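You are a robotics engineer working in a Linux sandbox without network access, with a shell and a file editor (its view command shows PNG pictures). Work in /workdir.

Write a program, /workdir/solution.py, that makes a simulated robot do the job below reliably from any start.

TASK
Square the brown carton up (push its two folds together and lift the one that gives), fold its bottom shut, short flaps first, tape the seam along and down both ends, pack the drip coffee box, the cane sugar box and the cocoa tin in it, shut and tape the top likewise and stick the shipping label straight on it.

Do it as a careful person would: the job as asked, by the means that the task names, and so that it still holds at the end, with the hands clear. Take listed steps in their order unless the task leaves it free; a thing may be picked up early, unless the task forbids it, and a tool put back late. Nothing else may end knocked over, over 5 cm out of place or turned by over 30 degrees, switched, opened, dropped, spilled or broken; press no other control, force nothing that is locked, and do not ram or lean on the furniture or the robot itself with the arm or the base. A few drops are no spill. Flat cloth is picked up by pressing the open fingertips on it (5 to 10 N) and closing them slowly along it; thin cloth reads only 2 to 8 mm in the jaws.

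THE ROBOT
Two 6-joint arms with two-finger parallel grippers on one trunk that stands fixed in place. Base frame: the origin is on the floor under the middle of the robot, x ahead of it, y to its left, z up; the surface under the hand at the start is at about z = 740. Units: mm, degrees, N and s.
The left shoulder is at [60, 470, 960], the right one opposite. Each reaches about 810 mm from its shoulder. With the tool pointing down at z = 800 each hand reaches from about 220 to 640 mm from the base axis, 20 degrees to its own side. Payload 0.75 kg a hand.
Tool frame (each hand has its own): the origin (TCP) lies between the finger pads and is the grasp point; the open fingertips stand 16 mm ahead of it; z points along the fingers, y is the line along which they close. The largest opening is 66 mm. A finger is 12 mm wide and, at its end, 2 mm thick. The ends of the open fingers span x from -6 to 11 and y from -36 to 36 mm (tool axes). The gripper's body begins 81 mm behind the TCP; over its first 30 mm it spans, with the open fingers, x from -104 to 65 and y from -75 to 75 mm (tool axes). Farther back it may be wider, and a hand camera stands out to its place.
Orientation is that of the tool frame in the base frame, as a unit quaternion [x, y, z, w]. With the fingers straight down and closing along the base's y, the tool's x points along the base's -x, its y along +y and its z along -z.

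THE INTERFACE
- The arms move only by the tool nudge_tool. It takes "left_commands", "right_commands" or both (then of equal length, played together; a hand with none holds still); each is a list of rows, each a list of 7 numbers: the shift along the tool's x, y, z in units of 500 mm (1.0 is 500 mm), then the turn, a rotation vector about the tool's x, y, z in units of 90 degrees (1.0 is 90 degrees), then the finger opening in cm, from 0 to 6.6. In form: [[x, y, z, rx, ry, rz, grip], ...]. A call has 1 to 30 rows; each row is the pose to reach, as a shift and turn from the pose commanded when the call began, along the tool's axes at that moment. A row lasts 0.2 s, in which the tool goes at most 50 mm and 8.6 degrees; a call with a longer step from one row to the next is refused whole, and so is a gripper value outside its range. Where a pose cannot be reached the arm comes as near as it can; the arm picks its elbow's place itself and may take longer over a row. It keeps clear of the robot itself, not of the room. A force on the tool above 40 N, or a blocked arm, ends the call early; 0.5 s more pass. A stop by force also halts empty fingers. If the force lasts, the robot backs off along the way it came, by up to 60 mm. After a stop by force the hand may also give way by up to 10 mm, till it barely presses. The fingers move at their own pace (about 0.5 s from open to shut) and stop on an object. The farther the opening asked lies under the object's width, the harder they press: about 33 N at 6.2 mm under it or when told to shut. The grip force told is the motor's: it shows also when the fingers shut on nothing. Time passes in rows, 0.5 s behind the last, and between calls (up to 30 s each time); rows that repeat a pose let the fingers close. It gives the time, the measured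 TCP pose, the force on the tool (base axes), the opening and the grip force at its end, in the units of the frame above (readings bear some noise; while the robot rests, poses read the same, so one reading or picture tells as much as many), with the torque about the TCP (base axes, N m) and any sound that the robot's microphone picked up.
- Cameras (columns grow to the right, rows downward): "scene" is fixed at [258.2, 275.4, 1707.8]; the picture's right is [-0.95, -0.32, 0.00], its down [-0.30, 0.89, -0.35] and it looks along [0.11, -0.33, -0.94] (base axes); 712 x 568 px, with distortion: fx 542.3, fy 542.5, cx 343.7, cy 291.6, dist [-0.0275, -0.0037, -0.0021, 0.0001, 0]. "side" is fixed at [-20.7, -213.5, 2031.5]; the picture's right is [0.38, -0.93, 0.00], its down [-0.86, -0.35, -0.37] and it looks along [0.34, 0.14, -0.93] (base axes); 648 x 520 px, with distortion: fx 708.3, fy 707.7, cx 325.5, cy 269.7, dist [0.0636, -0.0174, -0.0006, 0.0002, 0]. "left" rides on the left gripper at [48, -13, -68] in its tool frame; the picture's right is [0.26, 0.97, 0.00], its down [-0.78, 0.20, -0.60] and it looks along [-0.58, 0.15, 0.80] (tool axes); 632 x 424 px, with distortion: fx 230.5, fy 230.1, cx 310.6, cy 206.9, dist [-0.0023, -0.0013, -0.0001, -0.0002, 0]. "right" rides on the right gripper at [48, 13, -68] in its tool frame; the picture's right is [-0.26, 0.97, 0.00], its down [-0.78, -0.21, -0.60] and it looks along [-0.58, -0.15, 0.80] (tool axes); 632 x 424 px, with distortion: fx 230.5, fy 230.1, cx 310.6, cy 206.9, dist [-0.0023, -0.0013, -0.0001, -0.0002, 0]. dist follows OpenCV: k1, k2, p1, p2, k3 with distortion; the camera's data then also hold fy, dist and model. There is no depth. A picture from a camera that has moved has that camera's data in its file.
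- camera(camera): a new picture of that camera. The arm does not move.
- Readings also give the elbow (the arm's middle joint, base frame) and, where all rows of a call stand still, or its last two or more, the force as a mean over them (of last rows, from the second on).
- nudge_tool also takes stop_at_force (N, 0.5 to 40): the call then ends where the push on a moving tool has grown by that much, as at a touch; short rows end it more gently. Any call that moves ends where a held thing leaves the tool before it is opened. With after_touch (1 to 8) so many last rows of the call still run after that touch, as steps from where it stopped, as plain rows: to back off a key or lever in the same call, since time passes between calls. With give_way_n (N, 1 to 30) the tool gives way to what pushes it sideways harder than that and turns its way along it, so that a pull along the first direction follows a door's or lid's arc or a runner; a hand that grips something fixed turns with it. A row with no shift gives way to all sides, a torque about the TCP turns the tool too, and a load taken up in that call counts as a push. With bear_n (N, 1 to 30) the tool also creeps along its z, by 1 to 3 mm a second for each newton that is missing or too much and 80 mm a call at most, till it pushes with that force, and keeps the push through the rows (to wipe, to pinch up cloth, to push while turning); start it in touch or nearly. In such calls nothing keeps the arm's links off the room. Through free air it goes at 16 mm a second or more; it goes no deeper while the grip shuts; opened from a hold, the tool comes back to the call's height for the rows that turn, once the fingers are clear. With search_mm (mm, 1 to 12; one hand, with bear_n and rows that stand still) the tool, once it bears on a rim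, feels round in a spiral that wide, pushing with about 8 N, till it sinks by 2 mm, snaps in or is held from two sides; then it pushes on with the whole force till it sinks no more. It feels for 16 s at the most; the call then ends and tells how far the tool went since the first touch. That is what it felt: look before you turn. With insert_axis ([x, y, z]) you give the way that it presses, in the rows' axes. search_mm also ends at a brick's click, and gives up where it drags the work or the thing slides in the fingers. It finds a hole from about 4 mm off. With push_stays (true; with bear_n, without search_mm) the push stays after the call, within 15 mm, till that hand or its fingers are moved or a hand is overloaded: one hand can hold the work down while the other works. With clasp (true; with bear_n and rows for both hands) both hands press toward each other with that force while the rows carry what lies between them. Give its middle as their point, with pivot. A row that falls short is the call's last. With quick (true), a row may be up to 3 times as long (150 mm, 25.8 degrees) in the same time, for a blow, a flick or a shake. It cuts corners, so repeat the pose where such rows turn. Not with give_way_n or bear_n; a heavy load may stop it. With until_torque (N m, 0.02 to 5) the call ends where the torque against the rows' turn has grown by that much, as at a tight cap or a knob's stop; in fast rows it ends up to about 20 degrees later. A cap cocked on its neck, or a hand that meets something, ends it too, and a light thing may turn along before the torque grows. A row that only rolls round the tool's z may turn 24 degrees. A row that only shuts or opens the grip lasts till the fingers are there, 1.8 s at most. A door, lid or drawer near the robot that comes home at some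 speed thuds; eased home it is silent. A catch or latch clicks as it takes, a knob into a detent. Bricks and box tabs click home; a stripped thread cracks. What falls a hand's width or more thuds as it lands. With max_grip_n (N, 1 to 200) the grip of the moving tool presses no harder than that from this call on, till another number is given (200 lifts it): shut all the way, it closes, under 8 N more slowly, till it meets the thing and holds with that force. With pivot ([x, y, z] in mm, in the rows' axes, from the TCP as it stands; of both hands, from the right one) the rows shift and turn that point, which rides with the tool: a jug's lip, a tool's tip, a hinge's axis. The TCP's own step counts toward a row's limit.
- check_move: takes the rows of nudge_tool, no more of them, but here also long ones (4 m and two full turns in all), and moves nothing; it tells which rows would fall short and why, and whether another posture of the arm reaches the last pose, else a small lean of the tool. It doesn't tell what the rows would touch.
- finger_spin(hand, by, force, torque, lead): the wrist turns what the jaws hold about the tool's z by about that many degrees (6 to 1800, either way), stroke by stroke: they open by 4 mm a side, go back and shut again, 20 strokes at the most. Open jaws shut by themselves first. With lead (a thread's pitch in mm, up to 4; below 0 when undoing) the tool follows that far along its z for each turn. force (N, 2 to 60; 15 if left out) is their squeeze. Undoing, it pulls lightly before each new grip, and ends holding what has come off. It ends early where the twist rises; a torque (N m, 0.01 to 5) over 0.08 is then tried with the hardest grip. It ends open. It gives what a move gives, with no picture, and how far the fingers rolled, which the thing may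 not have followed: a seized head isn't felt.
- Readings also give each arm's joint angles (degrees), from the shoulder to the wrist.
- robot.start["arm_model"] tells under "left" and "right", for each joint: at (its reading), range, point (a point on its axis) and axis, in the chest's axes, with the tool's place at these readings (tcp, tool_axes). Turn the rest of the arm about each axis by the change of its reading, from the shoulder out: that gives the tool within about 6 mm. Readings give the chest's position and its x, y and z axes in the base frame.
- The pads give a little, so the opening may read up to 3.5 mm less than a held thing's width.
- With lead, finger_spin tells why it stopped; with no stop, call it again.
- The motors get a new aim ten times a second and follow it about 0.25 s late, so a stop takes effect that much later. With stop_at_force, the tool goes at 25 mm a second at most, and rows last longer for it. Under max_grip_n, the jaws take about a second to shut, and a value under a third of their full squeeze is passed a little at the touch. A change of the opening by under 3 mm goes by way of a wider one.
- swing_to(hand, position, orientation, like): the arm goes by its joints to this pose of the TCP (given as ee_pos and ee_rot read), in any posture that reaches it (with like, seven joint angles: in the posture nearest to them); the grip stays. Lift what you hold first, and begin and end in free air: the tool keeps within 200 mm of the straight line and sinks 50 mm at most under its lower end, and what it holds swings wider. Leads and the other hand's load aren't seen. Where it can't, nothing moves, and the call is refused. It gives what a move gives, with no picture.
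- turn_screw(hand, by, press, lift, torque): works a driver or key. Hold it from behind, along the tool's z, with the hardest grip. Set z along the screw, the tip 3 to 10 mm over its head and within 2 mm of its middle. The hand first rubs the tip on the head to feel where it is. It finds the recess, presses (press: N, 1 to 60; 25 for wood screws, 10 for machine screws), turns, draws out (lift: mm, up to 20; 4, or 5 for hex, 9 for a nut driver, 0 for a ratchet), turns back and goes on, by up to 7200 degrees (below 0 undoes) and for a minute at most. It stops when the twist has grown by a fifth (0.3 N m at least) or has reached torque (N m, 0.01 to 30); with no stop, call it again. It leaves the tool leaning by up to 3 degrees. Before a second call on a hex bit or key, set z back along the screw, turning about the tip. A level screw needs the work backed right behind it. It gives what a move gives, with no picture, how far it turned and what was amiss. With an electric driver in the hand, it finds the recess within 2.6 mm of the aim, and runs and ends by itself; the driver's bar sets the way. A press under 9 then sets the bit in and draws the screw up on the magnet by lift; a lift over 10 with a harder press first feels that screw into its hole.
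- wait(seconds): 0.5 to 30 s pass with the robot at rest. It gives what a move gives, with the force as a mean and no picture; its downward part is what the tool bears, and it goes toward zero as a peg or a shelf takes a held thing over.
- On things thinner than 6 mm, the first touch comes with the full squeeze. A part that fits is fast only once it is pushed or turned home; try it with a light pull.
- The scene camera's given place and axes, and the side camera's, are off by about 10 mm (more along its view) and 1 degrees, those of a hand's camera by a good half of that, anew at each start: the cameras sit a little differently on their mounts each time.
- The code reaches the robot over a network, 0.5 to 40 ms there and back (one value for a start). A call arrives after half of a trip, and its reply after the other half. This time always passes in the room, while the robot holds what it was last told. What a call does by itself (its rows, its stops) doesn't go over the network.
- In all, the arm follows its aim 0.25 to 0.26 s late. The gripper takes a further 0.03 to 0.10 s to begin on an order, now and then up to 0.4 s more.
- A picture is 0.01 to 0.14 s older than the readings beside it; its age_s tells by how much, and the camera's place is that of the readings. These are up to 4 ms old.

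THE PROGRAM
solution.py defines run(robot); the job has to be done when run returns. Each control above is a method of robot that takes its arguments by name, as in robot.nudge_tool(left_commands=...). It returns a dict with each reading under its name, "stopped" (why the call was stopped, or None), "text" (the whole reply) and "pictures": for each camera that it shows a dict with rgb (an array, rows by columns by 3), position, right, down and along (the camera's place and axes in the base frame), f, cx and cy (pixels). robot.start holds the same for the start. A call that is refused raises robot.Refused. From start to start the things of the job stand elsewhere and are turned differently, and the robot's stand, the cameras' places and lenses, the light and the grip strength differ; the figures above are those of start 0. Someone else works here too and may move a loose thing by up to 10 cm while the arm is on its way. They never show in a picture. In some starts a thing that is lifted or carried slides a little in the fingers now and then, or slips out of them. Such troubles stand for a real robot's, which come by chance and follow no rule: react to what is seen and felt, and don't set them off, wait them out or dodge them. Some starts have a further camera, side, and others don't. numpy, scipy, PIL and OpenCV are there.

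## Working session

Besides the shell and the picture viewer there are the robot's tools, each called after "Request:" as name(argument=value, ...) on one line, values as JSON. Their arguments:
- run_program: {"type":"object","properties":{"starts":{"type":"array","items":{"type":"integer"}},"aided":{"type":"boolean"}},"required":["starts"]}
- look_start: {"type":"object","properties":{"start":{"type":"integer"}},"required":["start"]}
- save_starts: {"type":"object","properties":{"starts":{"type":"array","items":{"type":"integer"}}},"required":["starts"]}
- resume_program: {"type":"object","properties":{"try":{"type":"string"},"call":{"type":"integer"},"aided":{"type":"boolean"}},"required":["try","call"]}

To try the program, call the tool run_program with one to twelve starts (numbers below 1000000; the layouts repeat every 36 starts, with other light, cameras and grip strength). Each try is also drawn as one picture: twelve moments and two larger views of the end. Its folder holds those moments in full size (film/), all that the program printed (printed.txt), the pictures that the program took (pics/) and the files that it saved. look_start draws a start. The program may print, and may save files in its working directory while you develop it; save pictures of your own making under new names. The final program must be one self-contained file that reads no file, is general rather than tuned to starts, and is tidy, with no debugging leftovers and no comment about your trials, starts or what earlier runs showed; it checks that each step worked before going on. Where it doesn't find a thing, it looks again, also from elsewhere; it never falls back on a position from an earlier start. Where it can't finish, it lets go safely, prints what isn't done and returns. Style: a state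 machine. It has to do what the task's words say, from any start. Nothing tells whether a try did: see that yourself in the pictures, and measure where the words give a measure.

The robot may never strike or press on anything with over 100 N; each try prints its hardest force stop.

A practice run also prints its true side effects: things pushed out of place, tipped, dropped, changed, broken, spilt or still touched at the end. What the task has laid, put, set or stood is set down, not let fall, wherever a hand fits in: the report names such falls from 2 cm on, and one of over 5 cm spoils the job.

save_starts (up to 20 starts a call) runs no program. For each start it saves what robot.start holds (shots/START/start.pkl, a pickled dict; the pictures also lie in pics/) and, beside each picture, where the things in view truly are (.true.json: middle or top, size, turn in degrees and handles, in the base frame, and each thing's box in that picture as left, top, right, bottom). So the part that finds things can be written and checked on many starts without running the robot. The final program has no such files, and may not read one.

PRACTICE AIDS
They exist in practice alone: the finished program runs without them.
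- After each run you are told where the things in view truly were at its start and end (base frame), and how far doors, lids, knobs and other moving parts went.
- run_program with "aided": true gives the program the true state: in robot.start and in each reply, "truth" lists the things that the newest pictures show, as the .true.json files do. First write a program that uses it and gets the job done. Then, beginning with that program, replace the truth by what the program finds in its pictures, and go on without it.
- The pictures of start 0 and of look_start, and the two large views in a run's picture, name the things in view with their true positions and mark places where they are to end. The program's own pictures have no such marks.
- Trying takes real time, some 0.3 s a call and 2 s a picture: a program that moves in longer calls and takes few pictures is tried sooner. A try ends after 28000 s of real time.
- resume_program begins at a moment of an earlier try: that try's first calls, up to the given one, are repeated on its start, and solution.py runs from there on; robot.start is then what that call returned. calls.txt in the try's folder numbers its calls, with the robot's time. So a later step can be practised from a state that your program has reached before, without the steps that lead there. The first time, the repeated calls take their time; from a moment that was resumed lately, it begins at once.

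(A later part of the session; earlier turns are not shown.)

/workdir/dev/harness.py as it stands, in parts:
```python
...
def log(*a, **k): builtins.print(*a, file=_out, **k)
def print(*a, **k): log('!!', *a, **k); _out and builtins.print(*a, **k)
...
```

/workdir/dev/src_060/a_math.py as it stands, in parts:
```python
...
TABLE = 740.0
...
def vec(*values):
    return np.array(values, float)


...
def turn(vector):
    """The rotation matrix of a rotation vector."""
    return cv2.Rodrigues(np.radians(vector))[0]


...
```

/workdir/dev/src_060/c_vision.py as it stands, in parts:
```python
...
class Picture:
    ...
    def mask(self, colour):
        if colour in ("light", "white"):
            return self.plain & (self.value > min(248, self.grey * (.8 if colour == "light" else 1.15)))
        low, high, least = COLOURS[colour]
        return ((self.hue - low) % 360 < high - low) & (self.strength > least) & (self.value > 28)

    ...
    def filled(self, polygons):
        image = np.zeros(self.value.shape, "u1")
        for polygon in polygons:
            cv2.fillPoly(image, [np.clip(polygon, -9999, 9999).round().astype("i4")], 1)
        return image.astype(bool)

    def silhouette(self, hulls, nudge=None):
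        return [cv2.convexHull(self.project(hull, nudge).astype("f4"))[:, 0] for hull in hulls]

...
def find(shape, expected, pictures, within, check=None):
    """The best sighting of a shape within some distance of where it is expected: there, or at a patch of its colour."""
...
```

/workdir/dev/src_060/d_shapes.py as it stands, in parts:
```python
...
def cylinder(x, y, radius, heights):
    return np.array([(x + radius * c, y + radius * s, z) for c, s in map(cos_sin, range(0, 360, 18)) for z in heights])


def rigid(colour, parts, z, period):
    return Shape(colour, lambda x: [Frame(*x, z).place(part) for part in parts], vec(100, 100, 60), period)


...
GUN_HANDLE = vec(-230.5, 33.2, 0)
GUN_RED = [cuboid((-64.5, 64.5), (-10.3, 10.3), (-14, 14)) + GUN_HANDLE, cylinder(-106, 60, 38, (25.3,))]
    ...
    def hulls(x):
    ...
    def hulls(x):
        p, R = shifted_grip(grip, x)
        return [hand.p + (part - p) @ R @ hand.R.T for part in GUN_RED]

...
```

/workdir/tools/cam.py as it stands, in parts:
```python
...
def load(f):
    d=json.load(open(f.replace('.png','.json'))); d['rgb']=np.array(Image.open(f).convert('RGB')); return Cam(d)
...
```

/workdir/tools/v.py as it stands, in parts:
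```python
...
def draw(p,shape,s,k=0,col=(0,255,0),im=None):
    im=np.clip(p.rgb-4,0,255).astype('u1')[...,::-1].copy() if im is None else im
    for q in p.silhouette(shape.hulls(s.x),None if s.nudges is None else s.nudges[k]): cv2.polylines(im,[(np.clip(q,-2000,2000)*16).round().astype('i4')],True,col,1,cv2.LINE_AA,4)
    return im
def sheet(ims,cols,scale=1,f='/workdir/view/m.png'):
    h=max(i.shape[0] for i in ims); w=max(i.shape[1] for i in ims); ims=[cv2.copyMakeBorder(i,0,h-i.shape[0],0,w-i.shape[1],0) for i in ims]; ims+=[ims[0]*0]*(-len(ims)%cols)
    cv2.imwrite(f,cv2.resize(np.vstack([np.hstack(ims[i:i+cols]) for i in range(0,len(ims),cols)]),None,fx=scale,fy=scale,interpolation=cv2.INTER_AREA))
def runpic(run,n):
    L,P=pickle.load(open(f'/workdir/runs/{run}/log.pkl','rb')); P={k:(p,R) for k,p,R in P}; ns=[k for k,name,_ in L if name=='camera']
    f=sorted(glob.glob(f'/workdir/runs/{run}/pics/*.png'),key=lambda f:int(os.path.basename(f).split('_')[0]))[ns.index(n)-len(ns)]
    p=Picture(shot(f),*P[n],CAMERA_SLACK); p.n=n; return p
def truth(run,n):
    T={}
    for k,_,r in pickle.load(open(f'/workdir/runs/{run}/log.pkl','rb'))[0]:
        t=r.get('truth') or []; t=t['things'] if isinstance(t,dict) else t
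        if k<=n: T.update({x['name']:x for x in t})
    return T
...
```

View /workdir/view/m.png

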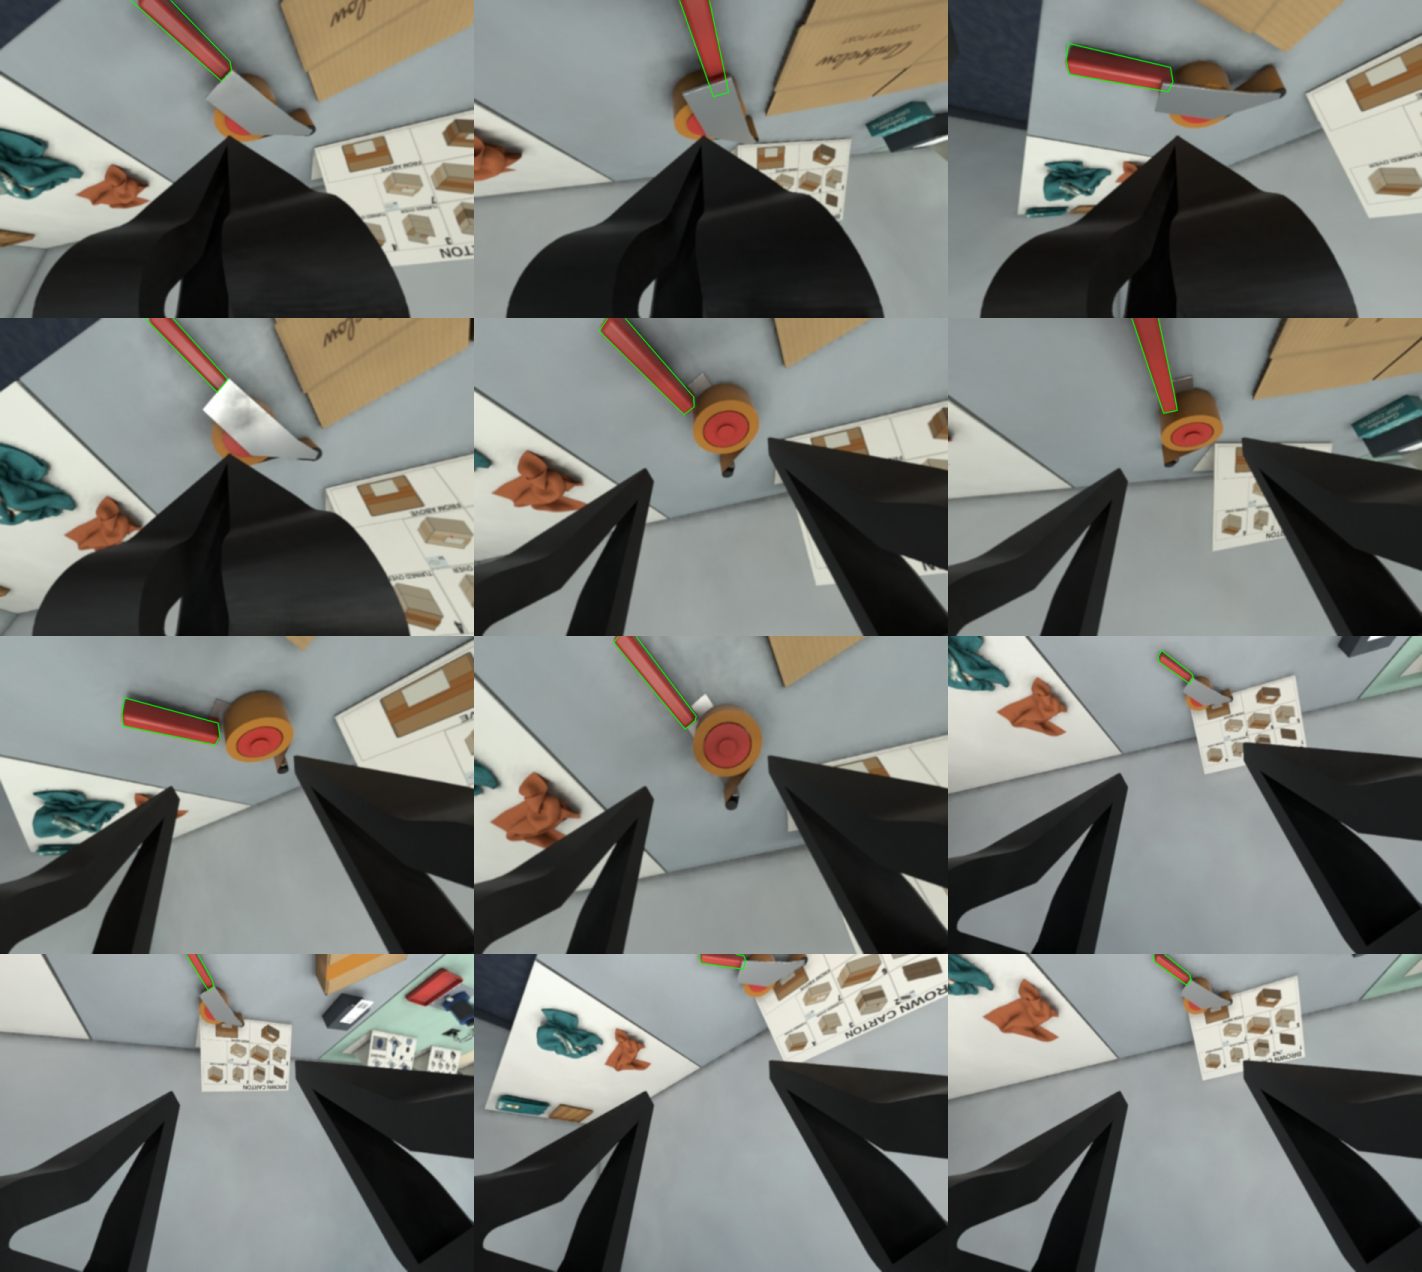

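```bash
cd /workdir; cat > dev/t_gune.py <<'E'
exec(open('/workdir/tools/v.py').read())
ims=[]
HANDLE=rigid("red",[GUN_RED[0]-GUN_HANDLE],TABLE+22,360)
run='057_start22'
L=pickle.load(open(f'runs/{run}/log.pkl','rb'))[0]
ns=[k for k,name,_ in L if name=='camera' and k>690]
print(run,ns)
for n in ns:
    try: p=runpic(run,n)
    except Exception as e: print(n,e); continue
    g=truth(run,n)['red tape gun']; h=g['handles'][0]
    b=find(HANDLE,vec(*h[:2],0),[p],600)
    print(n,g['centre'],h,g['yaw'],g['tilt'],'H %.2f'%b.quality,b.x)
    if b.quality>.3: ims.append(draw(p,HANDLE,b))
sheet(ims[:9],3,.75)
E
python3 dev/t_gune.py; grep -n '^#\|!!' runs/057_start22/out.txt | tail -22
```

```text
057_start22 [692, 695, 697, 703, 707, 711, 715, 719, 729, 733, 736, 738, 744, 748, 752, 756, 760, 764, 767, 770, 774, 778, 782, 786, 790]
692 [485.0, -405.0, 789.0] [434.0, -483.0, 772.0] 57.0 90 H 0.57 [ 522.  -357.6  106. ]
695 [485.0, -405.0, 789.0] [434.0, -483.0, 772.0] 57.0 90 H 0.78 [ 482.2 -494.1   -4.7]
697 [485.0, -405.0, 789.0] [434.0, -483.0, 772.0] 57.0 90 H 0.55 [ 523.8 -352.1  134.7]
703 [485.0, -405.0, 789.0] [434.0, -483.0, 772.0] 57.0 90 H 0.55 [ 522.2 -357.2  106.6]
707 [485.0, -405.0, 789.0] [434.0, -483.0, 772.0] 57.0 90 H 0.60 [ 436.  -470.6   66.2]
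711 [485.0, -405.0, 789.0] [434.0, -483.0, 772.0] 57.0 90 H 0.95 [ 519.1 -343.4   46.2]
715 [485.0, -405.0, 789.0] [434.0, -483.0, 772.0] 57.0 90 H 0.88 [ 525.2 -328.    48.1]
719 [485.0, -405.0, 789.0] [434.0, -483.0, 772.0] 57.0 90 H 0.74 [ 452.2 -475.9   25.6]
729 [498.0, -403.0, 789.0] [447.0, -482.0, 772.0] 57.0 90 H 0.92 [ 485.8 -491.7   -5. ]
733 [498.0, -403.0, 789.0] [447.0, -482.0, 772.0] 57.0 90 H 0.62 [ 520.2 -352.6   24.7]
736 [498.0, -403.0, 789.0] [447.0, -482.0, 772.0] 57.0 90 H 0.98 [ 479.6 -491.3   -3.8]
738 [498.0, -403.0, 789.0] [447.0, -482.0, 772.0] 57.0 90 H 0.59 [ 535.6 -357.6  100.6]
744 [498.0, -403.0, 789.0] [447.0, -482.0, 772.0] 57.0 90 H 0.60 [ 535.3 -356.7  102.2]
748 [498.0, -403.0, 789.0] [447.0, -482.0, 772.0] 57.0 90 H 0.61 [ 449.4 -468.7   67. ]
752 [498.0, -403.0, 789.0] [447.0, -482.0, 772.0] 57.0 90 H 0.93 [ 531.3 -340.4   48.9]
756 [498.0, -403.0, 789.0] [447.0, -482.0, 772.0] 57.0 90 H 0.90 [ 553.1 -311.6   45.2]
760 [498.0, -403.0, 789.0] [447.0, -482.0, 772.0] 57.0 90 H 0.47 [ 436.5 -494.6   70. ]
764 [498.0, -403.0, 789.0] [447.0, -482.0, 772.0] 57.0 90 H 0.76 [ 510.4 -362.4   54.7]
767 [498.0, -403.0, 789.0] [447.0, -482.0, 772.0] 57.0 90 H 0.62 [ 472.3 -438.4   54.9]
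770 [498.0, -403.0, 789.0] [447.0, -482.0, 772.0] 57.0 90 H 0.76 [ 517.8 -358.1   44.3]
774 [498.0, -403.0, 789.0] [447.0, -482.0, 772.0] 57.0 90 H 0.88 [ 537.8 -326.6   48.6]
778 [498.0, -403.0, 789.0] [447.0, -482.0, 772.0] 57.0 90 H 0.70 [ 467.  -475.9   27.9]
782 [498.0, -403.0, 789.0] [447.0, -482.0, 772.0] 57.0 90 H 0.58 [ 448.4 -469.3   68.6]
786 [498.0, -403.0, 789.0] [447.0, -482.0, 772.0] 57.0 90 H 0.86 [ 529.  -341.3   50.6]
790 [498.0, -403.0, 789.0] [447.0, -482.0, 772.0] 57.0 90 H 0.95 [ 565.  -306.6   43.4]
468:# 502 shut t=768 real=1251
491:# 533 check_flaps t=840 real=1377
496:# 542 hold t=851 real=1391
503:# 549 tape t=859 real=1404
532:!! tape: stopped in row 5 (right hand): the force on the tool passed its limit at 46 N (the readings are from after the stop); the commanded pose is now the measured one
534:# 617 check_tape t=952 real=1616
538:# 624 check_flaps t=960 real=1630
541:# 628 hold t=963 real=1638
548:# 634 tape t=971 real=1653
572:!! tape: stopped in row 5 (right hand): the force on the tool passed its limit at 43 N (the readings are from after the stop); the commanded pose is now the measured one
574:# 685 check_tape t=1038 real=1802
578:# 692 check_flaps t=1046 real=1812
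581:# 697 hold t=1049 real=1819
588:# 703 tape t=1056 real=1831
598:!! tape: stopped in row 5 (right hand): the force on the tool passed its limit at 41 N (the readings are from after the stop); the commanded pose is now the measured one
600:# 726 check_tape t=1090 real=1899
604:# 733 check_flaps t=1097 real=1910
607:# 738 hold t=1100 real=1916
614:# 744 tape t=1108 real=1929
641:!! tape: the gun's handle is not in the fingers
644:!! Not done: taping the top, the label
645:# 801 end t=1188 real=2095
```

View /workdir/view/m.png

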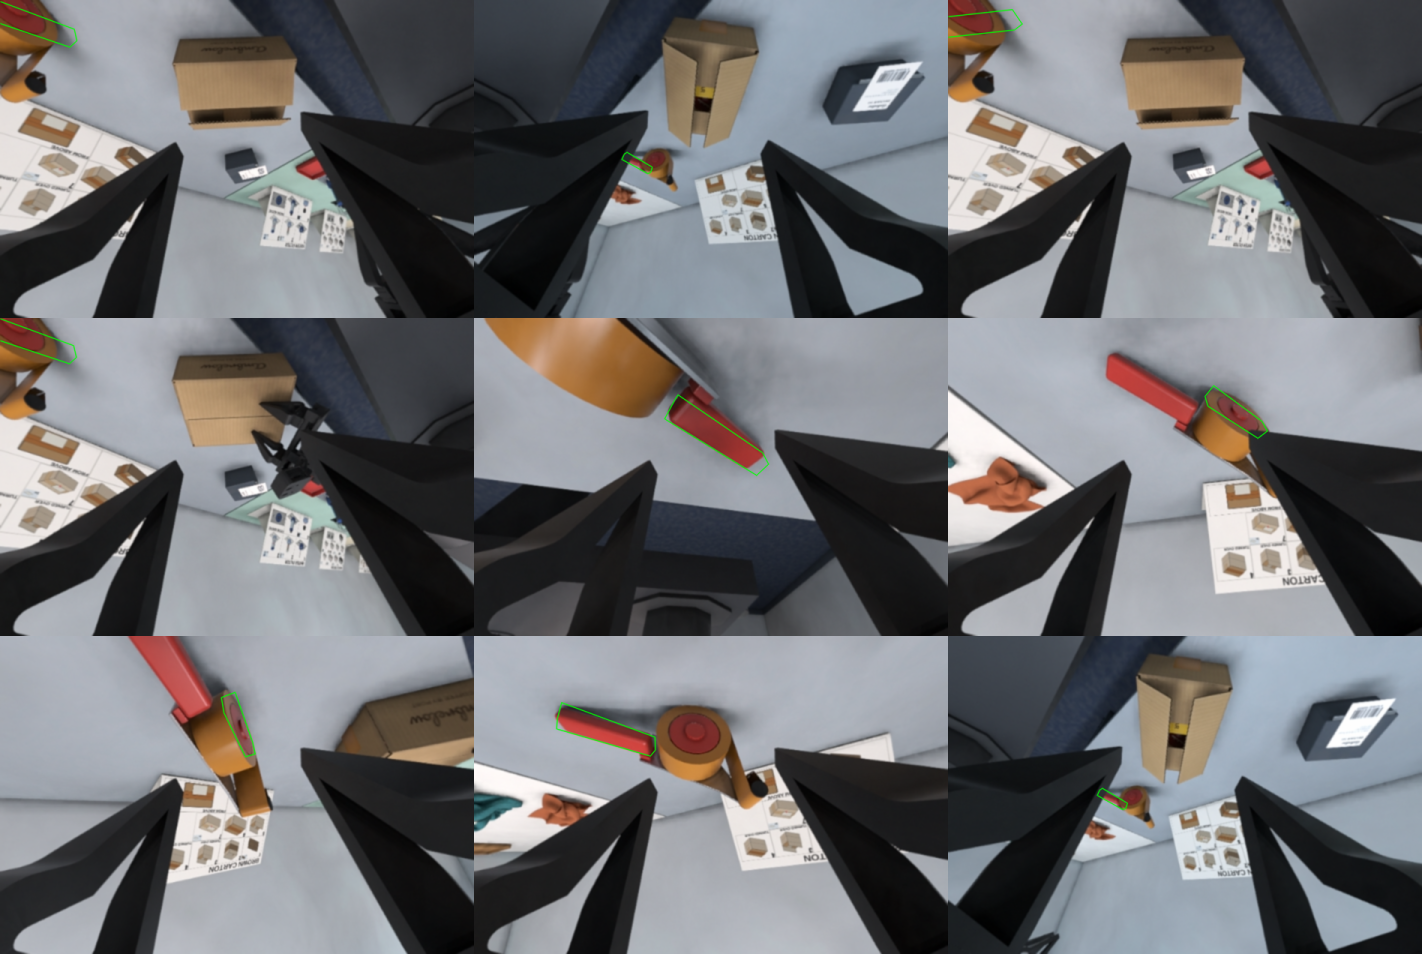

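```bash
cd /workdir; cat > dev/t_gunc.py <<'E'
exec(open('/workdir/tools/v.py').read())
ROLL=cylinder(-106,60,54,(-25,25))
def gun_part(colour,part,roll,incline,height):
    return rigid(colour,[(part-GUN_HANDLE)@(turn(-incline*Y)@turn(roll*X)).T],TABLE+height,360)
def share(shape,x,picture):
    polygons=picture.silhouette(shape.hulls(x))
    return (picture.filled(polygons)&picture.mask(shape.colour)).sum()/max(cv2.contourArea(polygons[0]),1)
W={'A':((0,0,29),'red',GUN_RED[1],.6),'E':((-90,21.5,33),'card',ROLL,.45),'B':((180,5,21),'card',ROLL,.12)}
for run,ns in (('065_start13',[69,73,77,81,111,115,119,123]),('062_start7',[535,538,542,545,548,549]),('057_start22',[707,711,715,719,748,752,756,760,764,767,770,774,778,782,786,790])):
    for n in ns:
        p=runpic(run,n); g=truth(run,n)['red tape gun']; h=g['handles'][0]
        print(n,h,g['yaw'],g['tilt'],end=' | ')
        for k,(pose,col,part,least) in W.items():
            t=gun_part(col,part,*pose)
            s=find(gun_part('red',GUN_RED[0],*pose),vec(430,-540,0),[p],400,lambda x,p:share(t,x,p)>least)
            print(k,'%.2f %.2f'%(s.quality,share(t,s.x,p)),s.x.round(),end=' ') if s.quality>.3 else None
        print()
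E
python3 dev/t_gunc.py; grep -n "gun" tools/dry.py dev/dry_settings.py | head -20
```

```text
69 [320.0, -543.0, 761.0] 22.0 176 | B 0.92 0.22 [ 315. -546.   22.] 
73 [320.0, -543.0, 761.0] 22.0 176 | B 0.80 0.21 [ 556. -528. -164.] 
77 [320.0, -543.0, 761.0] 22.0 176 | B 0.98 0.41 [ 323. -542.   22.] 
81 [320.0, -543.0, 761.0] 22.0 176 | B 0.99 0.13 [ 308. -547.   21.] 
111 [433.0, -560.0, 769.0] 17.0 0 | A 0.95 0.89 [ 434. -560.   16.] E 0.91 0.53 [ 430. -557.   26.] B 0.93 0.28 [ 435. -562.   18.] 
115 [433.0, -560.0, 769.0] 17.0 0 | A 1.00 0.88 [ 436. -562.   16.] B 1.00 0.29 [ 436. -563.   17.] 
119 [433.0, -560.0, 769.0] 17.0 0 | A 0.93 0.90 [ 435. -562.   16.] E 0.86 0.49 [ 425. -553.   41.] B 0.93 0.38 [ 435. -563.   21.] 
123 [433.0, -560.0, 769.0] 17.0 0 | A 0.96 0.91 [ 436. -560.   16.] E 0.60 0.46 [ 434. -557.   22.] B 0.94 0.23 [ 437. -561.   17.] 
535 [300.0, -451.0, 1369.0] -178.0 46 | B 0.93 0.30 [ 563. -441.   43.] 
538 [300.0, -451.0, 1369.0] -178.0 46 | E 0.35 0.48 [ 629. -389.   35.] B 0.99 0.25 [ 556. -448.   43.] 
542 [300.0, -451.0, 1369.0] -178.0 46 | B 0.93 0.28 [ 559. -438.   43.] 
545 [300.0, -451.0, 1369.0] -178.0 46 | B 0.95 0.29 [ 557. -444.   44.] 
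548 [300.0, -451.0, 1369.0] -178.0 46 | B 0.81 0.24 [ 582. -424.   43.] 
549 [300.0, -451.0, 1369.0] -178.0 46 | B 0.78 0.12 [ 559. -392. -167.] 
707 [434.0, -483.0, 772.0] 57.0 90 | E 0.79 0.46 [ 442. -473.   57.] B 0.61 0.35 [ 436. -471.   64.] 
711 [434.0, -483.0, 772.0] 57.0 90 | A 0.91 0.63 [ 514. -346. -133.] E 0.87 0.68 [ 442. -471.   56.] B 0.81 0.29 [ 503. -361.   48.] 
715 [434.0, -483.0, 772.0] 57.0 90 | A 0.80 0.60 [ 516. -337. -132.] E 0.69 0.67 [ 540. -316.   50.] B 0.93 0.78 [ 539. -313.   48.] 
719 [434.0, -483.0, 772.0] 57.0 90 | E 0.88 0.62 [ 442. -470.   54.] B 0.73 0.57 [ 453. -477.   32.] 
748 [447.0, -482.0, 772.0] 57.0 90 | E 0.80 0.50 [ 456. -471.   57.] B 0.60 0.38 [ 449. -469.   65.] 
752 [447.0, -482.0, 772.0] 57.0 90 | A 0.89 0.64 [ 526. -343. -131.] E 0.87 0.67 [ 455. -470.   56.] B 0.82 0.20 [ 516. -359.   51.] 
756 [447.0, -482.0, 772.0] 57.0 90 | E 0.80 0.66 [ 555. -313.   48.] B 0.90 0.80 [ 555. -310.   46.] 
760 [447.0, -482.0, 772.0] 57.0 90 | E 0.67 0.96 [ 455. -469.   58.] B 0.36 0.65 [ 447. -448.   79.] 
764 [447.0, -482.0, 772.0] 57.0 90 | E 0.47 0.79 [ 541. -420.   53.] B 0.66 0.37 [ 501. -379.   60.] 
767 [447.0, -482.0, 772.0] 57.0 90 | B 0.44 0.67 [ 452. -467.   55.] 
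770 [447.0, -482.0, 772.0] 57.0 90 | A 0.96 0.65 [ 528. -345. -134.] E 0.87 0.70 [ 455. -470.   56.] B 0.83 0.47 [ 516. -362.   47.] 
774 [447.0, -482.0, 772.0] 57.0 90 | A 0.81 0.60 [ 529. -336. -131.] E 0.69 0.66 [ 552. -314.   50.] B 0.91 0.78 [ 552. -311.   49.] 
778 [447.0, -482.0, 772.0] 57.0 90 | E 0.79 0.62 [ 455. -468.   54.] B 0.71 0.57 [ 467. -476.   33.] 
782 [447.0, -482.0, 772.0] 57.0 90 | E 0.86 0.59 [ 457. -472.   57.] B 0.61 0.47 [ 449. -471.   66.] 
786 [447.0, -482.0, 772.0] 57.0 90 | A 0.80 0.65 [ 524. -344. -128.] E 0.83 0.71 [ 455. -469.   56.] B 0.78 0.24 [ 516. -358.   52.] 
790 [447.0, -482.0, 772.0] 57.0 90 | A 0.98 0.60 [ 557. -313. -137.] E 0.90 0.65 [ 459. -473.   57.] B 0.98 0.78 [ 572. -301.   44.] 
tools/dry.py:13:    t = T.get('red tape gun')
tools/dry.py:14:    W['gun'] = vec(*Frame(*t['centre'][:2], t['yaw']).at(141.5 - 230.5, 33.2 - 50.5)[:2], t['yaw']) if t else vec(*Frame(rnd.uniform(390, 535), rnd.uniform(-600, -470), h := rnd.uniform(-10, 33)).at(-89, -17)[:2], h)
tools/dry.py:52:        key = 'x' if shape.colour in ('white', 'light') and a[0] == 70 else 'flat' if shape is FLAT_CARTON else 'gun' if shape is LYING_GUN else shape.colour
dev/dry_settings.py:1:IGNORE=["tape:r-gun","tape2:r-gun","sing","hold:swing-hands","hold2:swing-hands","pack2:swing-hands","tape2:rtrunk","check_flaps:swing-hands","check_flaps2:swing-hands","splay2:hands"]
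```

```bash
cd /workdir; cat src/b_arm.py
```

```text
# -------------------------------------------------------------------------------------------------- arms

OPEN = 66.0
TIP, LOWER_EDGE, UPPER_EDGE = vec(4, 0, 16), vec(9, 0, 16), vec(-1, 0, 16)   # of the fingertips, in tool axes
UPPER_ARM, ELBOW_OFFSET, FOREARM, HAND_LENGTH = math.hypot(300, 60), math.degrees(math.atan2(60, 300)), 300.0, 199.8
TOOL_AHEAD = np.column_stack([-Z, Y, X])
LOWEST, HIGHEST = vec(-175, -104, 2, -175, -105, -175), vec(175, 70, 178, 175, 126, 175)
REST, HIGH = vec(5, -25, 100, 0, 50, 0), vec(25, -12, 88)
TRUNK = Block(-105, 0, 0, 600, 2000, 845)

# The soft joints: sag for each mm of lever of elbow, wrist, hand and camera; the share of it that the motors
# do not read; friction at no load and for each degree of sag; give for each N mm.
SAG = np.array([[0, 0, 0, 0], [.19, .64, .16, .43], [0, .57, .05, .38],
                [0, 0, .92, 0], [0, 0, .55, -.16], [0, 0, 0, 0]]) / 300
UNREAD_SAG = vec(0, .1, .25, 0, .15, 0)
FRICTION, LOAD_FRICTION = vec(.34, .13, .36, .22, .18, .42), vec(0, .51, .36, 0, 0, 0)
GIVE = vec(.76, .32, .29, .92, .51, 2.0) / 1000

# Outermost points of the hand in tool axes: rail, cameras, wrist.
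HAND_BODY = np.array([(0, 75, -90), (0, -75, -90), (0, 40, -81), (0, -40, -81), (-104, 0, -100), (-55, 0, -90),
                      (65, 20, -80), (65, -20, -80), (0, 0, -200)], float)
FINGER = np.vstack([vec(*tip) + np.outer(range(0, 76, 15), edge)   # an outer edge on either side of a finger
                    for tip, edge in (((7, 2, 16), (.22, .42, -1)), ((-2, 2, 16), (-.36, .15, -1)))])


class Pose(namedtuple("Pose", "p R grip push")):
    """Where the TCP is to be, the finger opening, and the force that the hand is to exert there."""

    def shifted(self, shift):
        return self._replace(p=self.p + shift)

    def opened(self, grip):
        return self._replace(grip=grip)

    def pushing(self, push):
        return self._replace(push=push)

    def blend(self, other, t):
        return Pose(self.p + (other.p - self.p) * t, slerp(self.R, other.R, t), other.grip,
                    self.push + (other.push - self.push) * t)

    def steps_to(self, other, mm, degrees):
        return max(norm(other.p - self.p) / mm, norm(turn_of(self.R.T @ other.R)) / degrees,
                   norm(other.push - self.push) / 4)

    def row_to(self, other):
        """The row of nudge_tool that leads to another pose."""
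        row = [*(self.R.T @ (other.p - self.p) / 500), *(turn_of(self.R.T @ other.R) / 90), other.grip / 10]
        return [float(value) for value in row]

    def outline(self):
        """Points of the hand's body, then points along the fingers."""
        finger = FINGER + self.grip / 2 * Y
        return self.p + np.vstack([HAND_BODY, finger, finger * (1, -1, 1)]) @ self.R.T


def pitched(heading, pitch, roll=0.0):
    """The tool's axes when it points along a heading and down by pitch; at roll 0 the fingers close level."""
    return turn(heading * Z) @ turn(pitch * Y) @ turn(roll * X) @ TOOL_AHEAD


ArmState = namedtuple("ArmState", "q sense goal order")


class Arm:
    """One arm's kinematics and softness, and the state that it was last sent to."""

    def __init__(self, name, sign):
        self.name, self.sign = name, sign
        self.shoulder = vec(60, -470 * sign, 960)
        self.zero = np.zeros(6)      # true joint angles less the read ones
        self.mount = np.zeros(6)     # shift and turn of the camera on its mount
        self.sense = np.zeros(6)     # which way each joint last moved
        self.tip = TIP               # the point in tool axes at which the hand pushes
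        self.load = None             # place in tool axes and weight of a held thing
        self.holding = None          # the name of a held thing
        self.q = self.goal = self.order = None

    @property
    def state(self):
        return ArmState(self.q, self.sense, self.goal, self.order)

    @state.setter
    def state(self, state):
        self.q, self.sense, self.goal, self.order = state

    def pose(self, point, pitch, heading=None, roll=0.0, grip=OPEN, push=NONE, tip=TIP):
        """The pose that puts tip at point; without a heading the tool lies in the arm's own plane."""
        p = point
        for _ in range(3 if heading is None else 1):
            R = pitched(heading_of(p - self.shoulder) if heading is None else heading, pitch, roll)
            p = point - R @ tip
        return Pose(p, R, grip, push)

    def chain(self, q):
        """The TCP, the tool's axes, and each joint's axis and a point on it."""
        s = self.sign
        A = turn(s * q[0] * Z)
        across = A[:, 1]
        elbow = self.shoulder + A @ turn(q[1] * Y) @ vec(60, 0, 300)
        A = A @ turn((q[1] + q[2] - 90) * Y)
        forearm = A[:, 0]
        wrist = elbow + FOREARM * forearm
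        A = A @ turn(s * q[3] * X)
        bend = A[:, 1]
        A = A @ turn(q[4] * Y) @ turn(s * q[5] * X)
        axes = np.array([s * Z, across, across, s * forearm, bend, s * A[:, 0]])
        points = np.array([self.shoulder, self.shoulder, elbow, wrist, wrist, wrist])
        return wrist + HAND_LENGTH * A[:, 0], A @ TOOL_AHEAD, axes, points

    def pose_at(self, q, grip=OPEN):
        return Pose(*self.chain(q)[:2], grip, NONE)

    def spare_reach(self, pose):
        return UPPER_ARM + FOREARM - norm(pose.p - HAND_LENGTH * pose.R[:, 2] - self.shoulder)

    def postures(self, pose):
        """The joint angles that give a pose: the wrist bent one way and the other."""
        w = pose.p - HAND_LENGTH * pose.R[:, 2] - self.shoulder
        d = norm(w)
        if not 60 < d < UPPER_ARM + FOREARM - 1:
            return []
        pan = heading_of(w)
        lift = (90 - ELBOW_OFFSET - math.degrees(math.asin(w[2] / d))
                - math.degrees(math.acos((UPPER_ARM ** 2 + d * d - FOREARM ** 2) / (2 * UPPER_ARM * d))))
        elbow = 180 + ELBOW_OFFSET - math.degrees(
            math.acos((UPPER_ARM ** 2 + FOREARM ** 2 - d * d) / (2 * UPPER_ARM * FOREARM)))
        M = (turn(pan * Z) @ turn((lift + elbow - 90) * Y)).T @ pose.R @ TOOL_AHEAD.T
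        twist, bend, roll = np.degrees([math.atan2(M[1, 0], -M[2, 0]), math.acos(min(1, max(-1, M[0, 0]))),
                                        math.atan2(M[0, 1], M[0, 2])])
        s = self.sign
        return [vec(s * pan, lift, elbow, s * twist, bend, s * roll),
                vec(s * pan, lift, elbow, s * wrap(twist + 180), -bend, s * wrap(roll + 180))]

    def posture_near(self, pose, q):
        options = [q + wrap(option - q) for option in self.postures(pose)]
        if not options:
            raise Setback(f"a place is out of the {self.name} arm's reach")
        new = min(options, key=lambda option: abs(option - q).sum())
        twist = new[3] - q[3]
        if abs(new[4] * cos_sin(twist)[1]) < 0.3 and abs(new[4]) < 4:   # a straight wrist need not twist
            new[3:] = q[3], new[4] * cos_sin(twist)[0], q[5] + wrap(new[5] + twist - q[5])
        return new

    def sag(self, q):
        p, R, axes, points = self.chain(q)
        masses = np.array([points[2], points[3], p, p + 100 * R[:, 0]])
        levers = np.einsum("jk,jmk->jm", axes, np.cross(masses[None] - points[:, None], -Z))
        levers[:, 3] -= levers[:, 2]
        return (levers * SAG).sum(1)

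    def true_angles(self, read):
        return read + self.zero + UNREAD_SAG * self.sag(read)

    def aim(self, q, push=NONE):
        """The joint angles to ask for so that the arm comes to rest at q and exerts the push."""
        p, R, axes, points = self.chain(q)
        moments = np.cross(p + R @ self.tip - points, push)
        if self.load is not None:
            moments += np.cross(p + R @ self.load[0] - points, self.load[1] * Z)
        sag = self.sag(q)
        friction = (FRICTION + LOAD_FRICTION * abs(sag)) * self.sense
        return q - self.zero - (1 + UNREAD_SAG) * sag + friction + GIVE * (axes * moments).sum(1)

    def advance(self, pose):
        """Take a pose as the next goal; returns the pose to order for it."""
        q = self.posture_near(pose, self.q)
        self.sense = np.clip(self.sense + (q - self.q) / 0.08, -1, 1)
        self.q, self.goal = q, pose
        return self.pose_at(self.aim(q, pose.push), pose.grip)

    def room(self, path, q, blocks):
        """How far (in degrees, or 2 mm) a path begun in posture q keeps from all limits and from the blocks."""
        poses = path[:1]
        for a, b in itertools.pairwise(path):
            n = math.ceil(a.steps_to(b.pushing(a.push), 40, 8))
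            poses += [a.blend(b, k / n) for k in range(1, n + 1)]
        reach = min(map(self.spare_reach, poses))
        if reach < 2:
            return reach - 100
        points = np.array([pose.outline() for pose in poses])
        over_table = points[:, :len(HAND_BODY), 2].min() - TABLE - 2
        room = min(reach, over_table, *(block.clearance(points) for block in [TRUNK, *blocks])) / 2
        for pose in poses:
            new = self.posture_near(pose, q)
            to_limit = min((new - self.zero - LOWEST).min(), (HIGHEST - new + self.zero).min()) - 3
            room, q = min(room, to_limit - 10 * (to_limit < -2), 45 - abs(new - q).max()), new
        return room


Plan = namedtuple("Plan", "merit room path q")


class Hands:
    """Moves both arms, making up for their softness, and keeps the latest readings."""

    def __init__(self, robot):
        self.robot, self.reading = robot, dict(robot.start)
        self.arms = self.left, self.right = Arm("left", -1), Arm("right", 1)
        self.blocks = {}
        self.sounds = []
        for arm in self.arms:
            self.resync(arm)
            arm.goal = arm.pose_at(arm.q)

    def note(self, reply):
        self.reading.update(reply)
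        self.sounds += [word.strip() for line in re.findall("heard: (.*)", reply["text"]) for word in line.split(",")]
        return reply

    def other(self, arm):
        return self.right if arm is self.left else self.left

    def angles(self, arm):
        return np.delete(vec(*self.reading[arm.name + "_joint angles"]), 2)

    def gap(self, arm):
        return self.reading[arm.name + "_finger_gap"]

    def corrected(self, arm, p, R):
        """A pose on the hand as the motors read it, put where the calibrated arm has it."""
        angles = self.angles(arm)
        read, true = arm.pose_at(angles), arm.pose_at(arm.true_angles(angles))
        change = true.R @ read.R.T
        return true.p + change @ (p - read.p), change @ R

    def where(self, arm):
        R = Rotation.from_quat(self.reading[arm.name + "_ee_rot"]).as_matrix()
        return Pose(*self.corrected(arm, vec(*self.reading[arm.name + "_ee_pos"]), R), self.gap(arm), NONE)

    def tip(self, arm):
        pose = self.where(arm)
        return pose.p + pose.R @ arm.tip

    def lag(self, arm):
        """How far the hand's tip is from its goal."""
        return self.tip(arm) - arm.goal.p - arm.goal.R @ arm.tip

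    def resync(self, arm):
        """After a stop the robot holds the arm where it is."""
        arm.q, arm.sense = arm.true_angles(self.angles(arm)), np.zeros(6)
        arm.order = arm.pose_at(arm.aim(arm.q))

    def wait(self, seconds):
        self.note(self.robot.wait(seconds=seconds))

    def move(self, left=None, right=None, step=20, rows=1):
        """Go in straight lines through a pose or a list of poses for each hand, both hands keeping pace."""
        paths = {arm: [path] if isinstance(path, Pose) else path
                 for arm, path in zip(self.arms, (left, right)) if path is not None}
        goals = {arm: [arm.goal] for arm in paths}
        for k in range(max(map(len, paths.values()))):
            legs = {arm: (goals[arm][-1], path[min(k, len(path) - 1)]) for arm, path in paths.items()}
            n = max(rows, *(math.ceil(a.steps_to(b, step, 6) - 1e-6) for a, b in legs.values()))
            for arm, (a, b) in legs.items():
                goals[arm] += [a.blend(b, j / n) for j in range(1, n + 1)]
        todo = [dict(zip(goals, poses)) for poses in zip(*goals.values())][1:]
        while todo:
            todo = self.play(todo)

    @staticmethod
    def rows_for(todo):
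        """The rows of one call: for each, the number of its goal and the arms' states."""
        rows = []
        for index, goals in enumerate(todo):
            if len(rows) > 24:
                break
            legs = {arm: (arm.order, arm.advance(goal)) for arm, goal in goals.items()}
            n = max(1, *(math.ceil(a.steps_to(b, 49, 8.5)) for a, b in legs.values()))
            for j in range(1, n + 1):
                for arm, (a, b) in legs.items():
                    arm.order = a.blend(b, j / n)
                rows.append((index, {arm: arm.state for arm in legs}))
        if len(rows) > 30:
            raise Setback("an arm would have to jump")
        return rows

    def play(self, todo):
        """Send as many goals as fit in one call; returns those that are still to do."""
        start = {arm: arm.state for arm in todo[0]}
        try:
            rows = self.rows_for(todo)
        finally:
            for arm, state in start.items():
                arm.state = state
        reply = self.note(self.robot.nudge_tool(**{
            arm.name + "_commands": [arm.order.row_to(states[arm].order) for _, states in rows] for arm in start}))
        short = {name: [int(row) for row in re.findall(r"\d+", numbers)]
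                 for name, numbers in re.findall(r"(\w+) hand out of reach[^:]*:([^(]*)", reply["text"])}
        stop_row = re.search(r"row (\d+)", reply["stopped"] or "")
        last = len(rows)
        if stop_row:
            last = int(stop_row[1])
        elif short and len(start) == 2:
            last = min(min(numbers, default=last) for numbers in short.values())
        index, states = rows[last - 1]
        for arm, state in states.items():
            arm.state = state
            if last in short.get(arm.name, ()) and not arm.goal.push.any():
                self.resync(arm)
        return self.after_stop(reply["stopped"], todo[index:]) if reply["stopped"] else todo[index + 1:]

    def after_stop(self, why, rest):
        """Go on if the fingers have merely come off a flap; anything else ends the step."""
        arm = self.left if "left hand" in why else self.right
        if "left the tool" not in why or arm.holding:
            self.halt(why)
        idle = {arm: arm.goal for arm in self.arms}
        for arm in self.arms:
            self.resync(arm)
        return [{**idle, **goals} for goals in rest[:1] + rest]

    def halt(self, why):
        for arm in self.arms:
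            grip = arm.goal.grip
            self.resync(arm)
            arm.goal = arm.pose_at(arm.q, grip)
        raise Setback(why)

    def move_one(self, arm, path, **pace):
        self.move(**{arm.name: path}, **pace)

    def grip(self, arm, opening, rows=4):
        self.move_one(arm, arm.goal.opened(opening), rows=rows)

    def swing(self, arm, q, splits=2):
        """Go by the joints, in shorter legs if the robot refuses the whole."""
        arm.sense = np.sign(q - arm.q)
        angles = arm.aim(q)
        order = arm.pose_at(angles)
        try:
            reply = self.note(self.robot.swing_to(
                hand=arm.name, position=order.p.tolist(), orientation=Rotation.from_matrix(order.R).as_quat().tolist(),
                like=np.insert(angles, 2, 0).tolist()))
        except self.robot.Refused as refusal:
            if not splits:
                raise Setback(str(refusal)) from refusal
            self.swing(arm, (arm.q + q) / 2, splits - 1)
            return self.swing(arm, q, splits - 1)
        arm.q, arm.goal, arm.order = q, arm.pose_at(q, arm.goal.grip), order
        if reply["stopped"]:
            self.halt(reply["stopped"])

    def clearance(self, arm, q):
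        """How far the hand in a posture is from the table, the things on it and the other hand."""
        points = arm.pose_at(q, arm.goal.grip).outline()
        other = self.other(arm).goal.outline()
        return min(points[:, 2].min() - TABLE - 60, np.linalg.norm(points[:, None] - other, axis=2).min() - 50,
                   *(block.clearance(points) for block in [TRUNK, *self.blocks.values()]))

    def travel(self, arm, q):
        """Swing to a posture: directly if that way is clear, else over the top."""
        def spare(route):
            legs = between([arm.q, *route], lambda change: abs(change).max() / 4)
            return min(min(self.clearance(arm, w) for w in legs) - needed, 0)

        def lifted(w, pan):
            return np.r_[pan, HIGH[1:], w[3:]]

        needed = min(25, self.clearance(arm, arm.q) - 3, self.clearance(arm, q) - 3)
        middle = (arm.q + q) / 2
        routes = [[q]] if abs(q - arm.q).max() < 70 else []
        routes += [[lifted(middle, HIGH[0]), q], [lifted(arm.q, HIGH[0]), lifted(q, HIGH[0]), q],
                   [lifted(arm.q, arm.q[0]), lifted(q, q[0]), q]]
        for w in next((route for route in routes if spare(route) == 0), None) or max(routes, key=spare):
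            self.swing(arm, w)

    def rest(self, arm):
        if abs(arm.q - REST).max() > 1:
            self.travel(arm, REST)

    def plan(self, arm, paths, touching=("carton",)):
        """Of the paths offered, and the postures to begin them in, the one with the most room; early ones first."""
        blocks = [block for name, block in self.blocks.items() if name not in touching]
        best = Plan(-math.inf, -math.inf, None, None)
        for rank, path in enumerate(paths):
            if best.merit > 14 - rank / 4:
                break
            for q in arm.postures(path[0]):
                room = min(arm.room(path, q, blocks), 14)
                if (merit := room - rank / 4 - abs(q - arm.q).max() / 200) > best.merit:
                    best = Plan(merit, room, path, q)
        return best

    def enter(self, arm, paths, touching=("carton",)):
        """Choose a path and bring the hand to its beginning."""
        plan = self.plan(arm, paths, touching)
        if plan.room < -10:
            raise Setback(f"the {arm.name} arm has no room for this")
        self.travel(arm, plan.q)
        return plan.path
```

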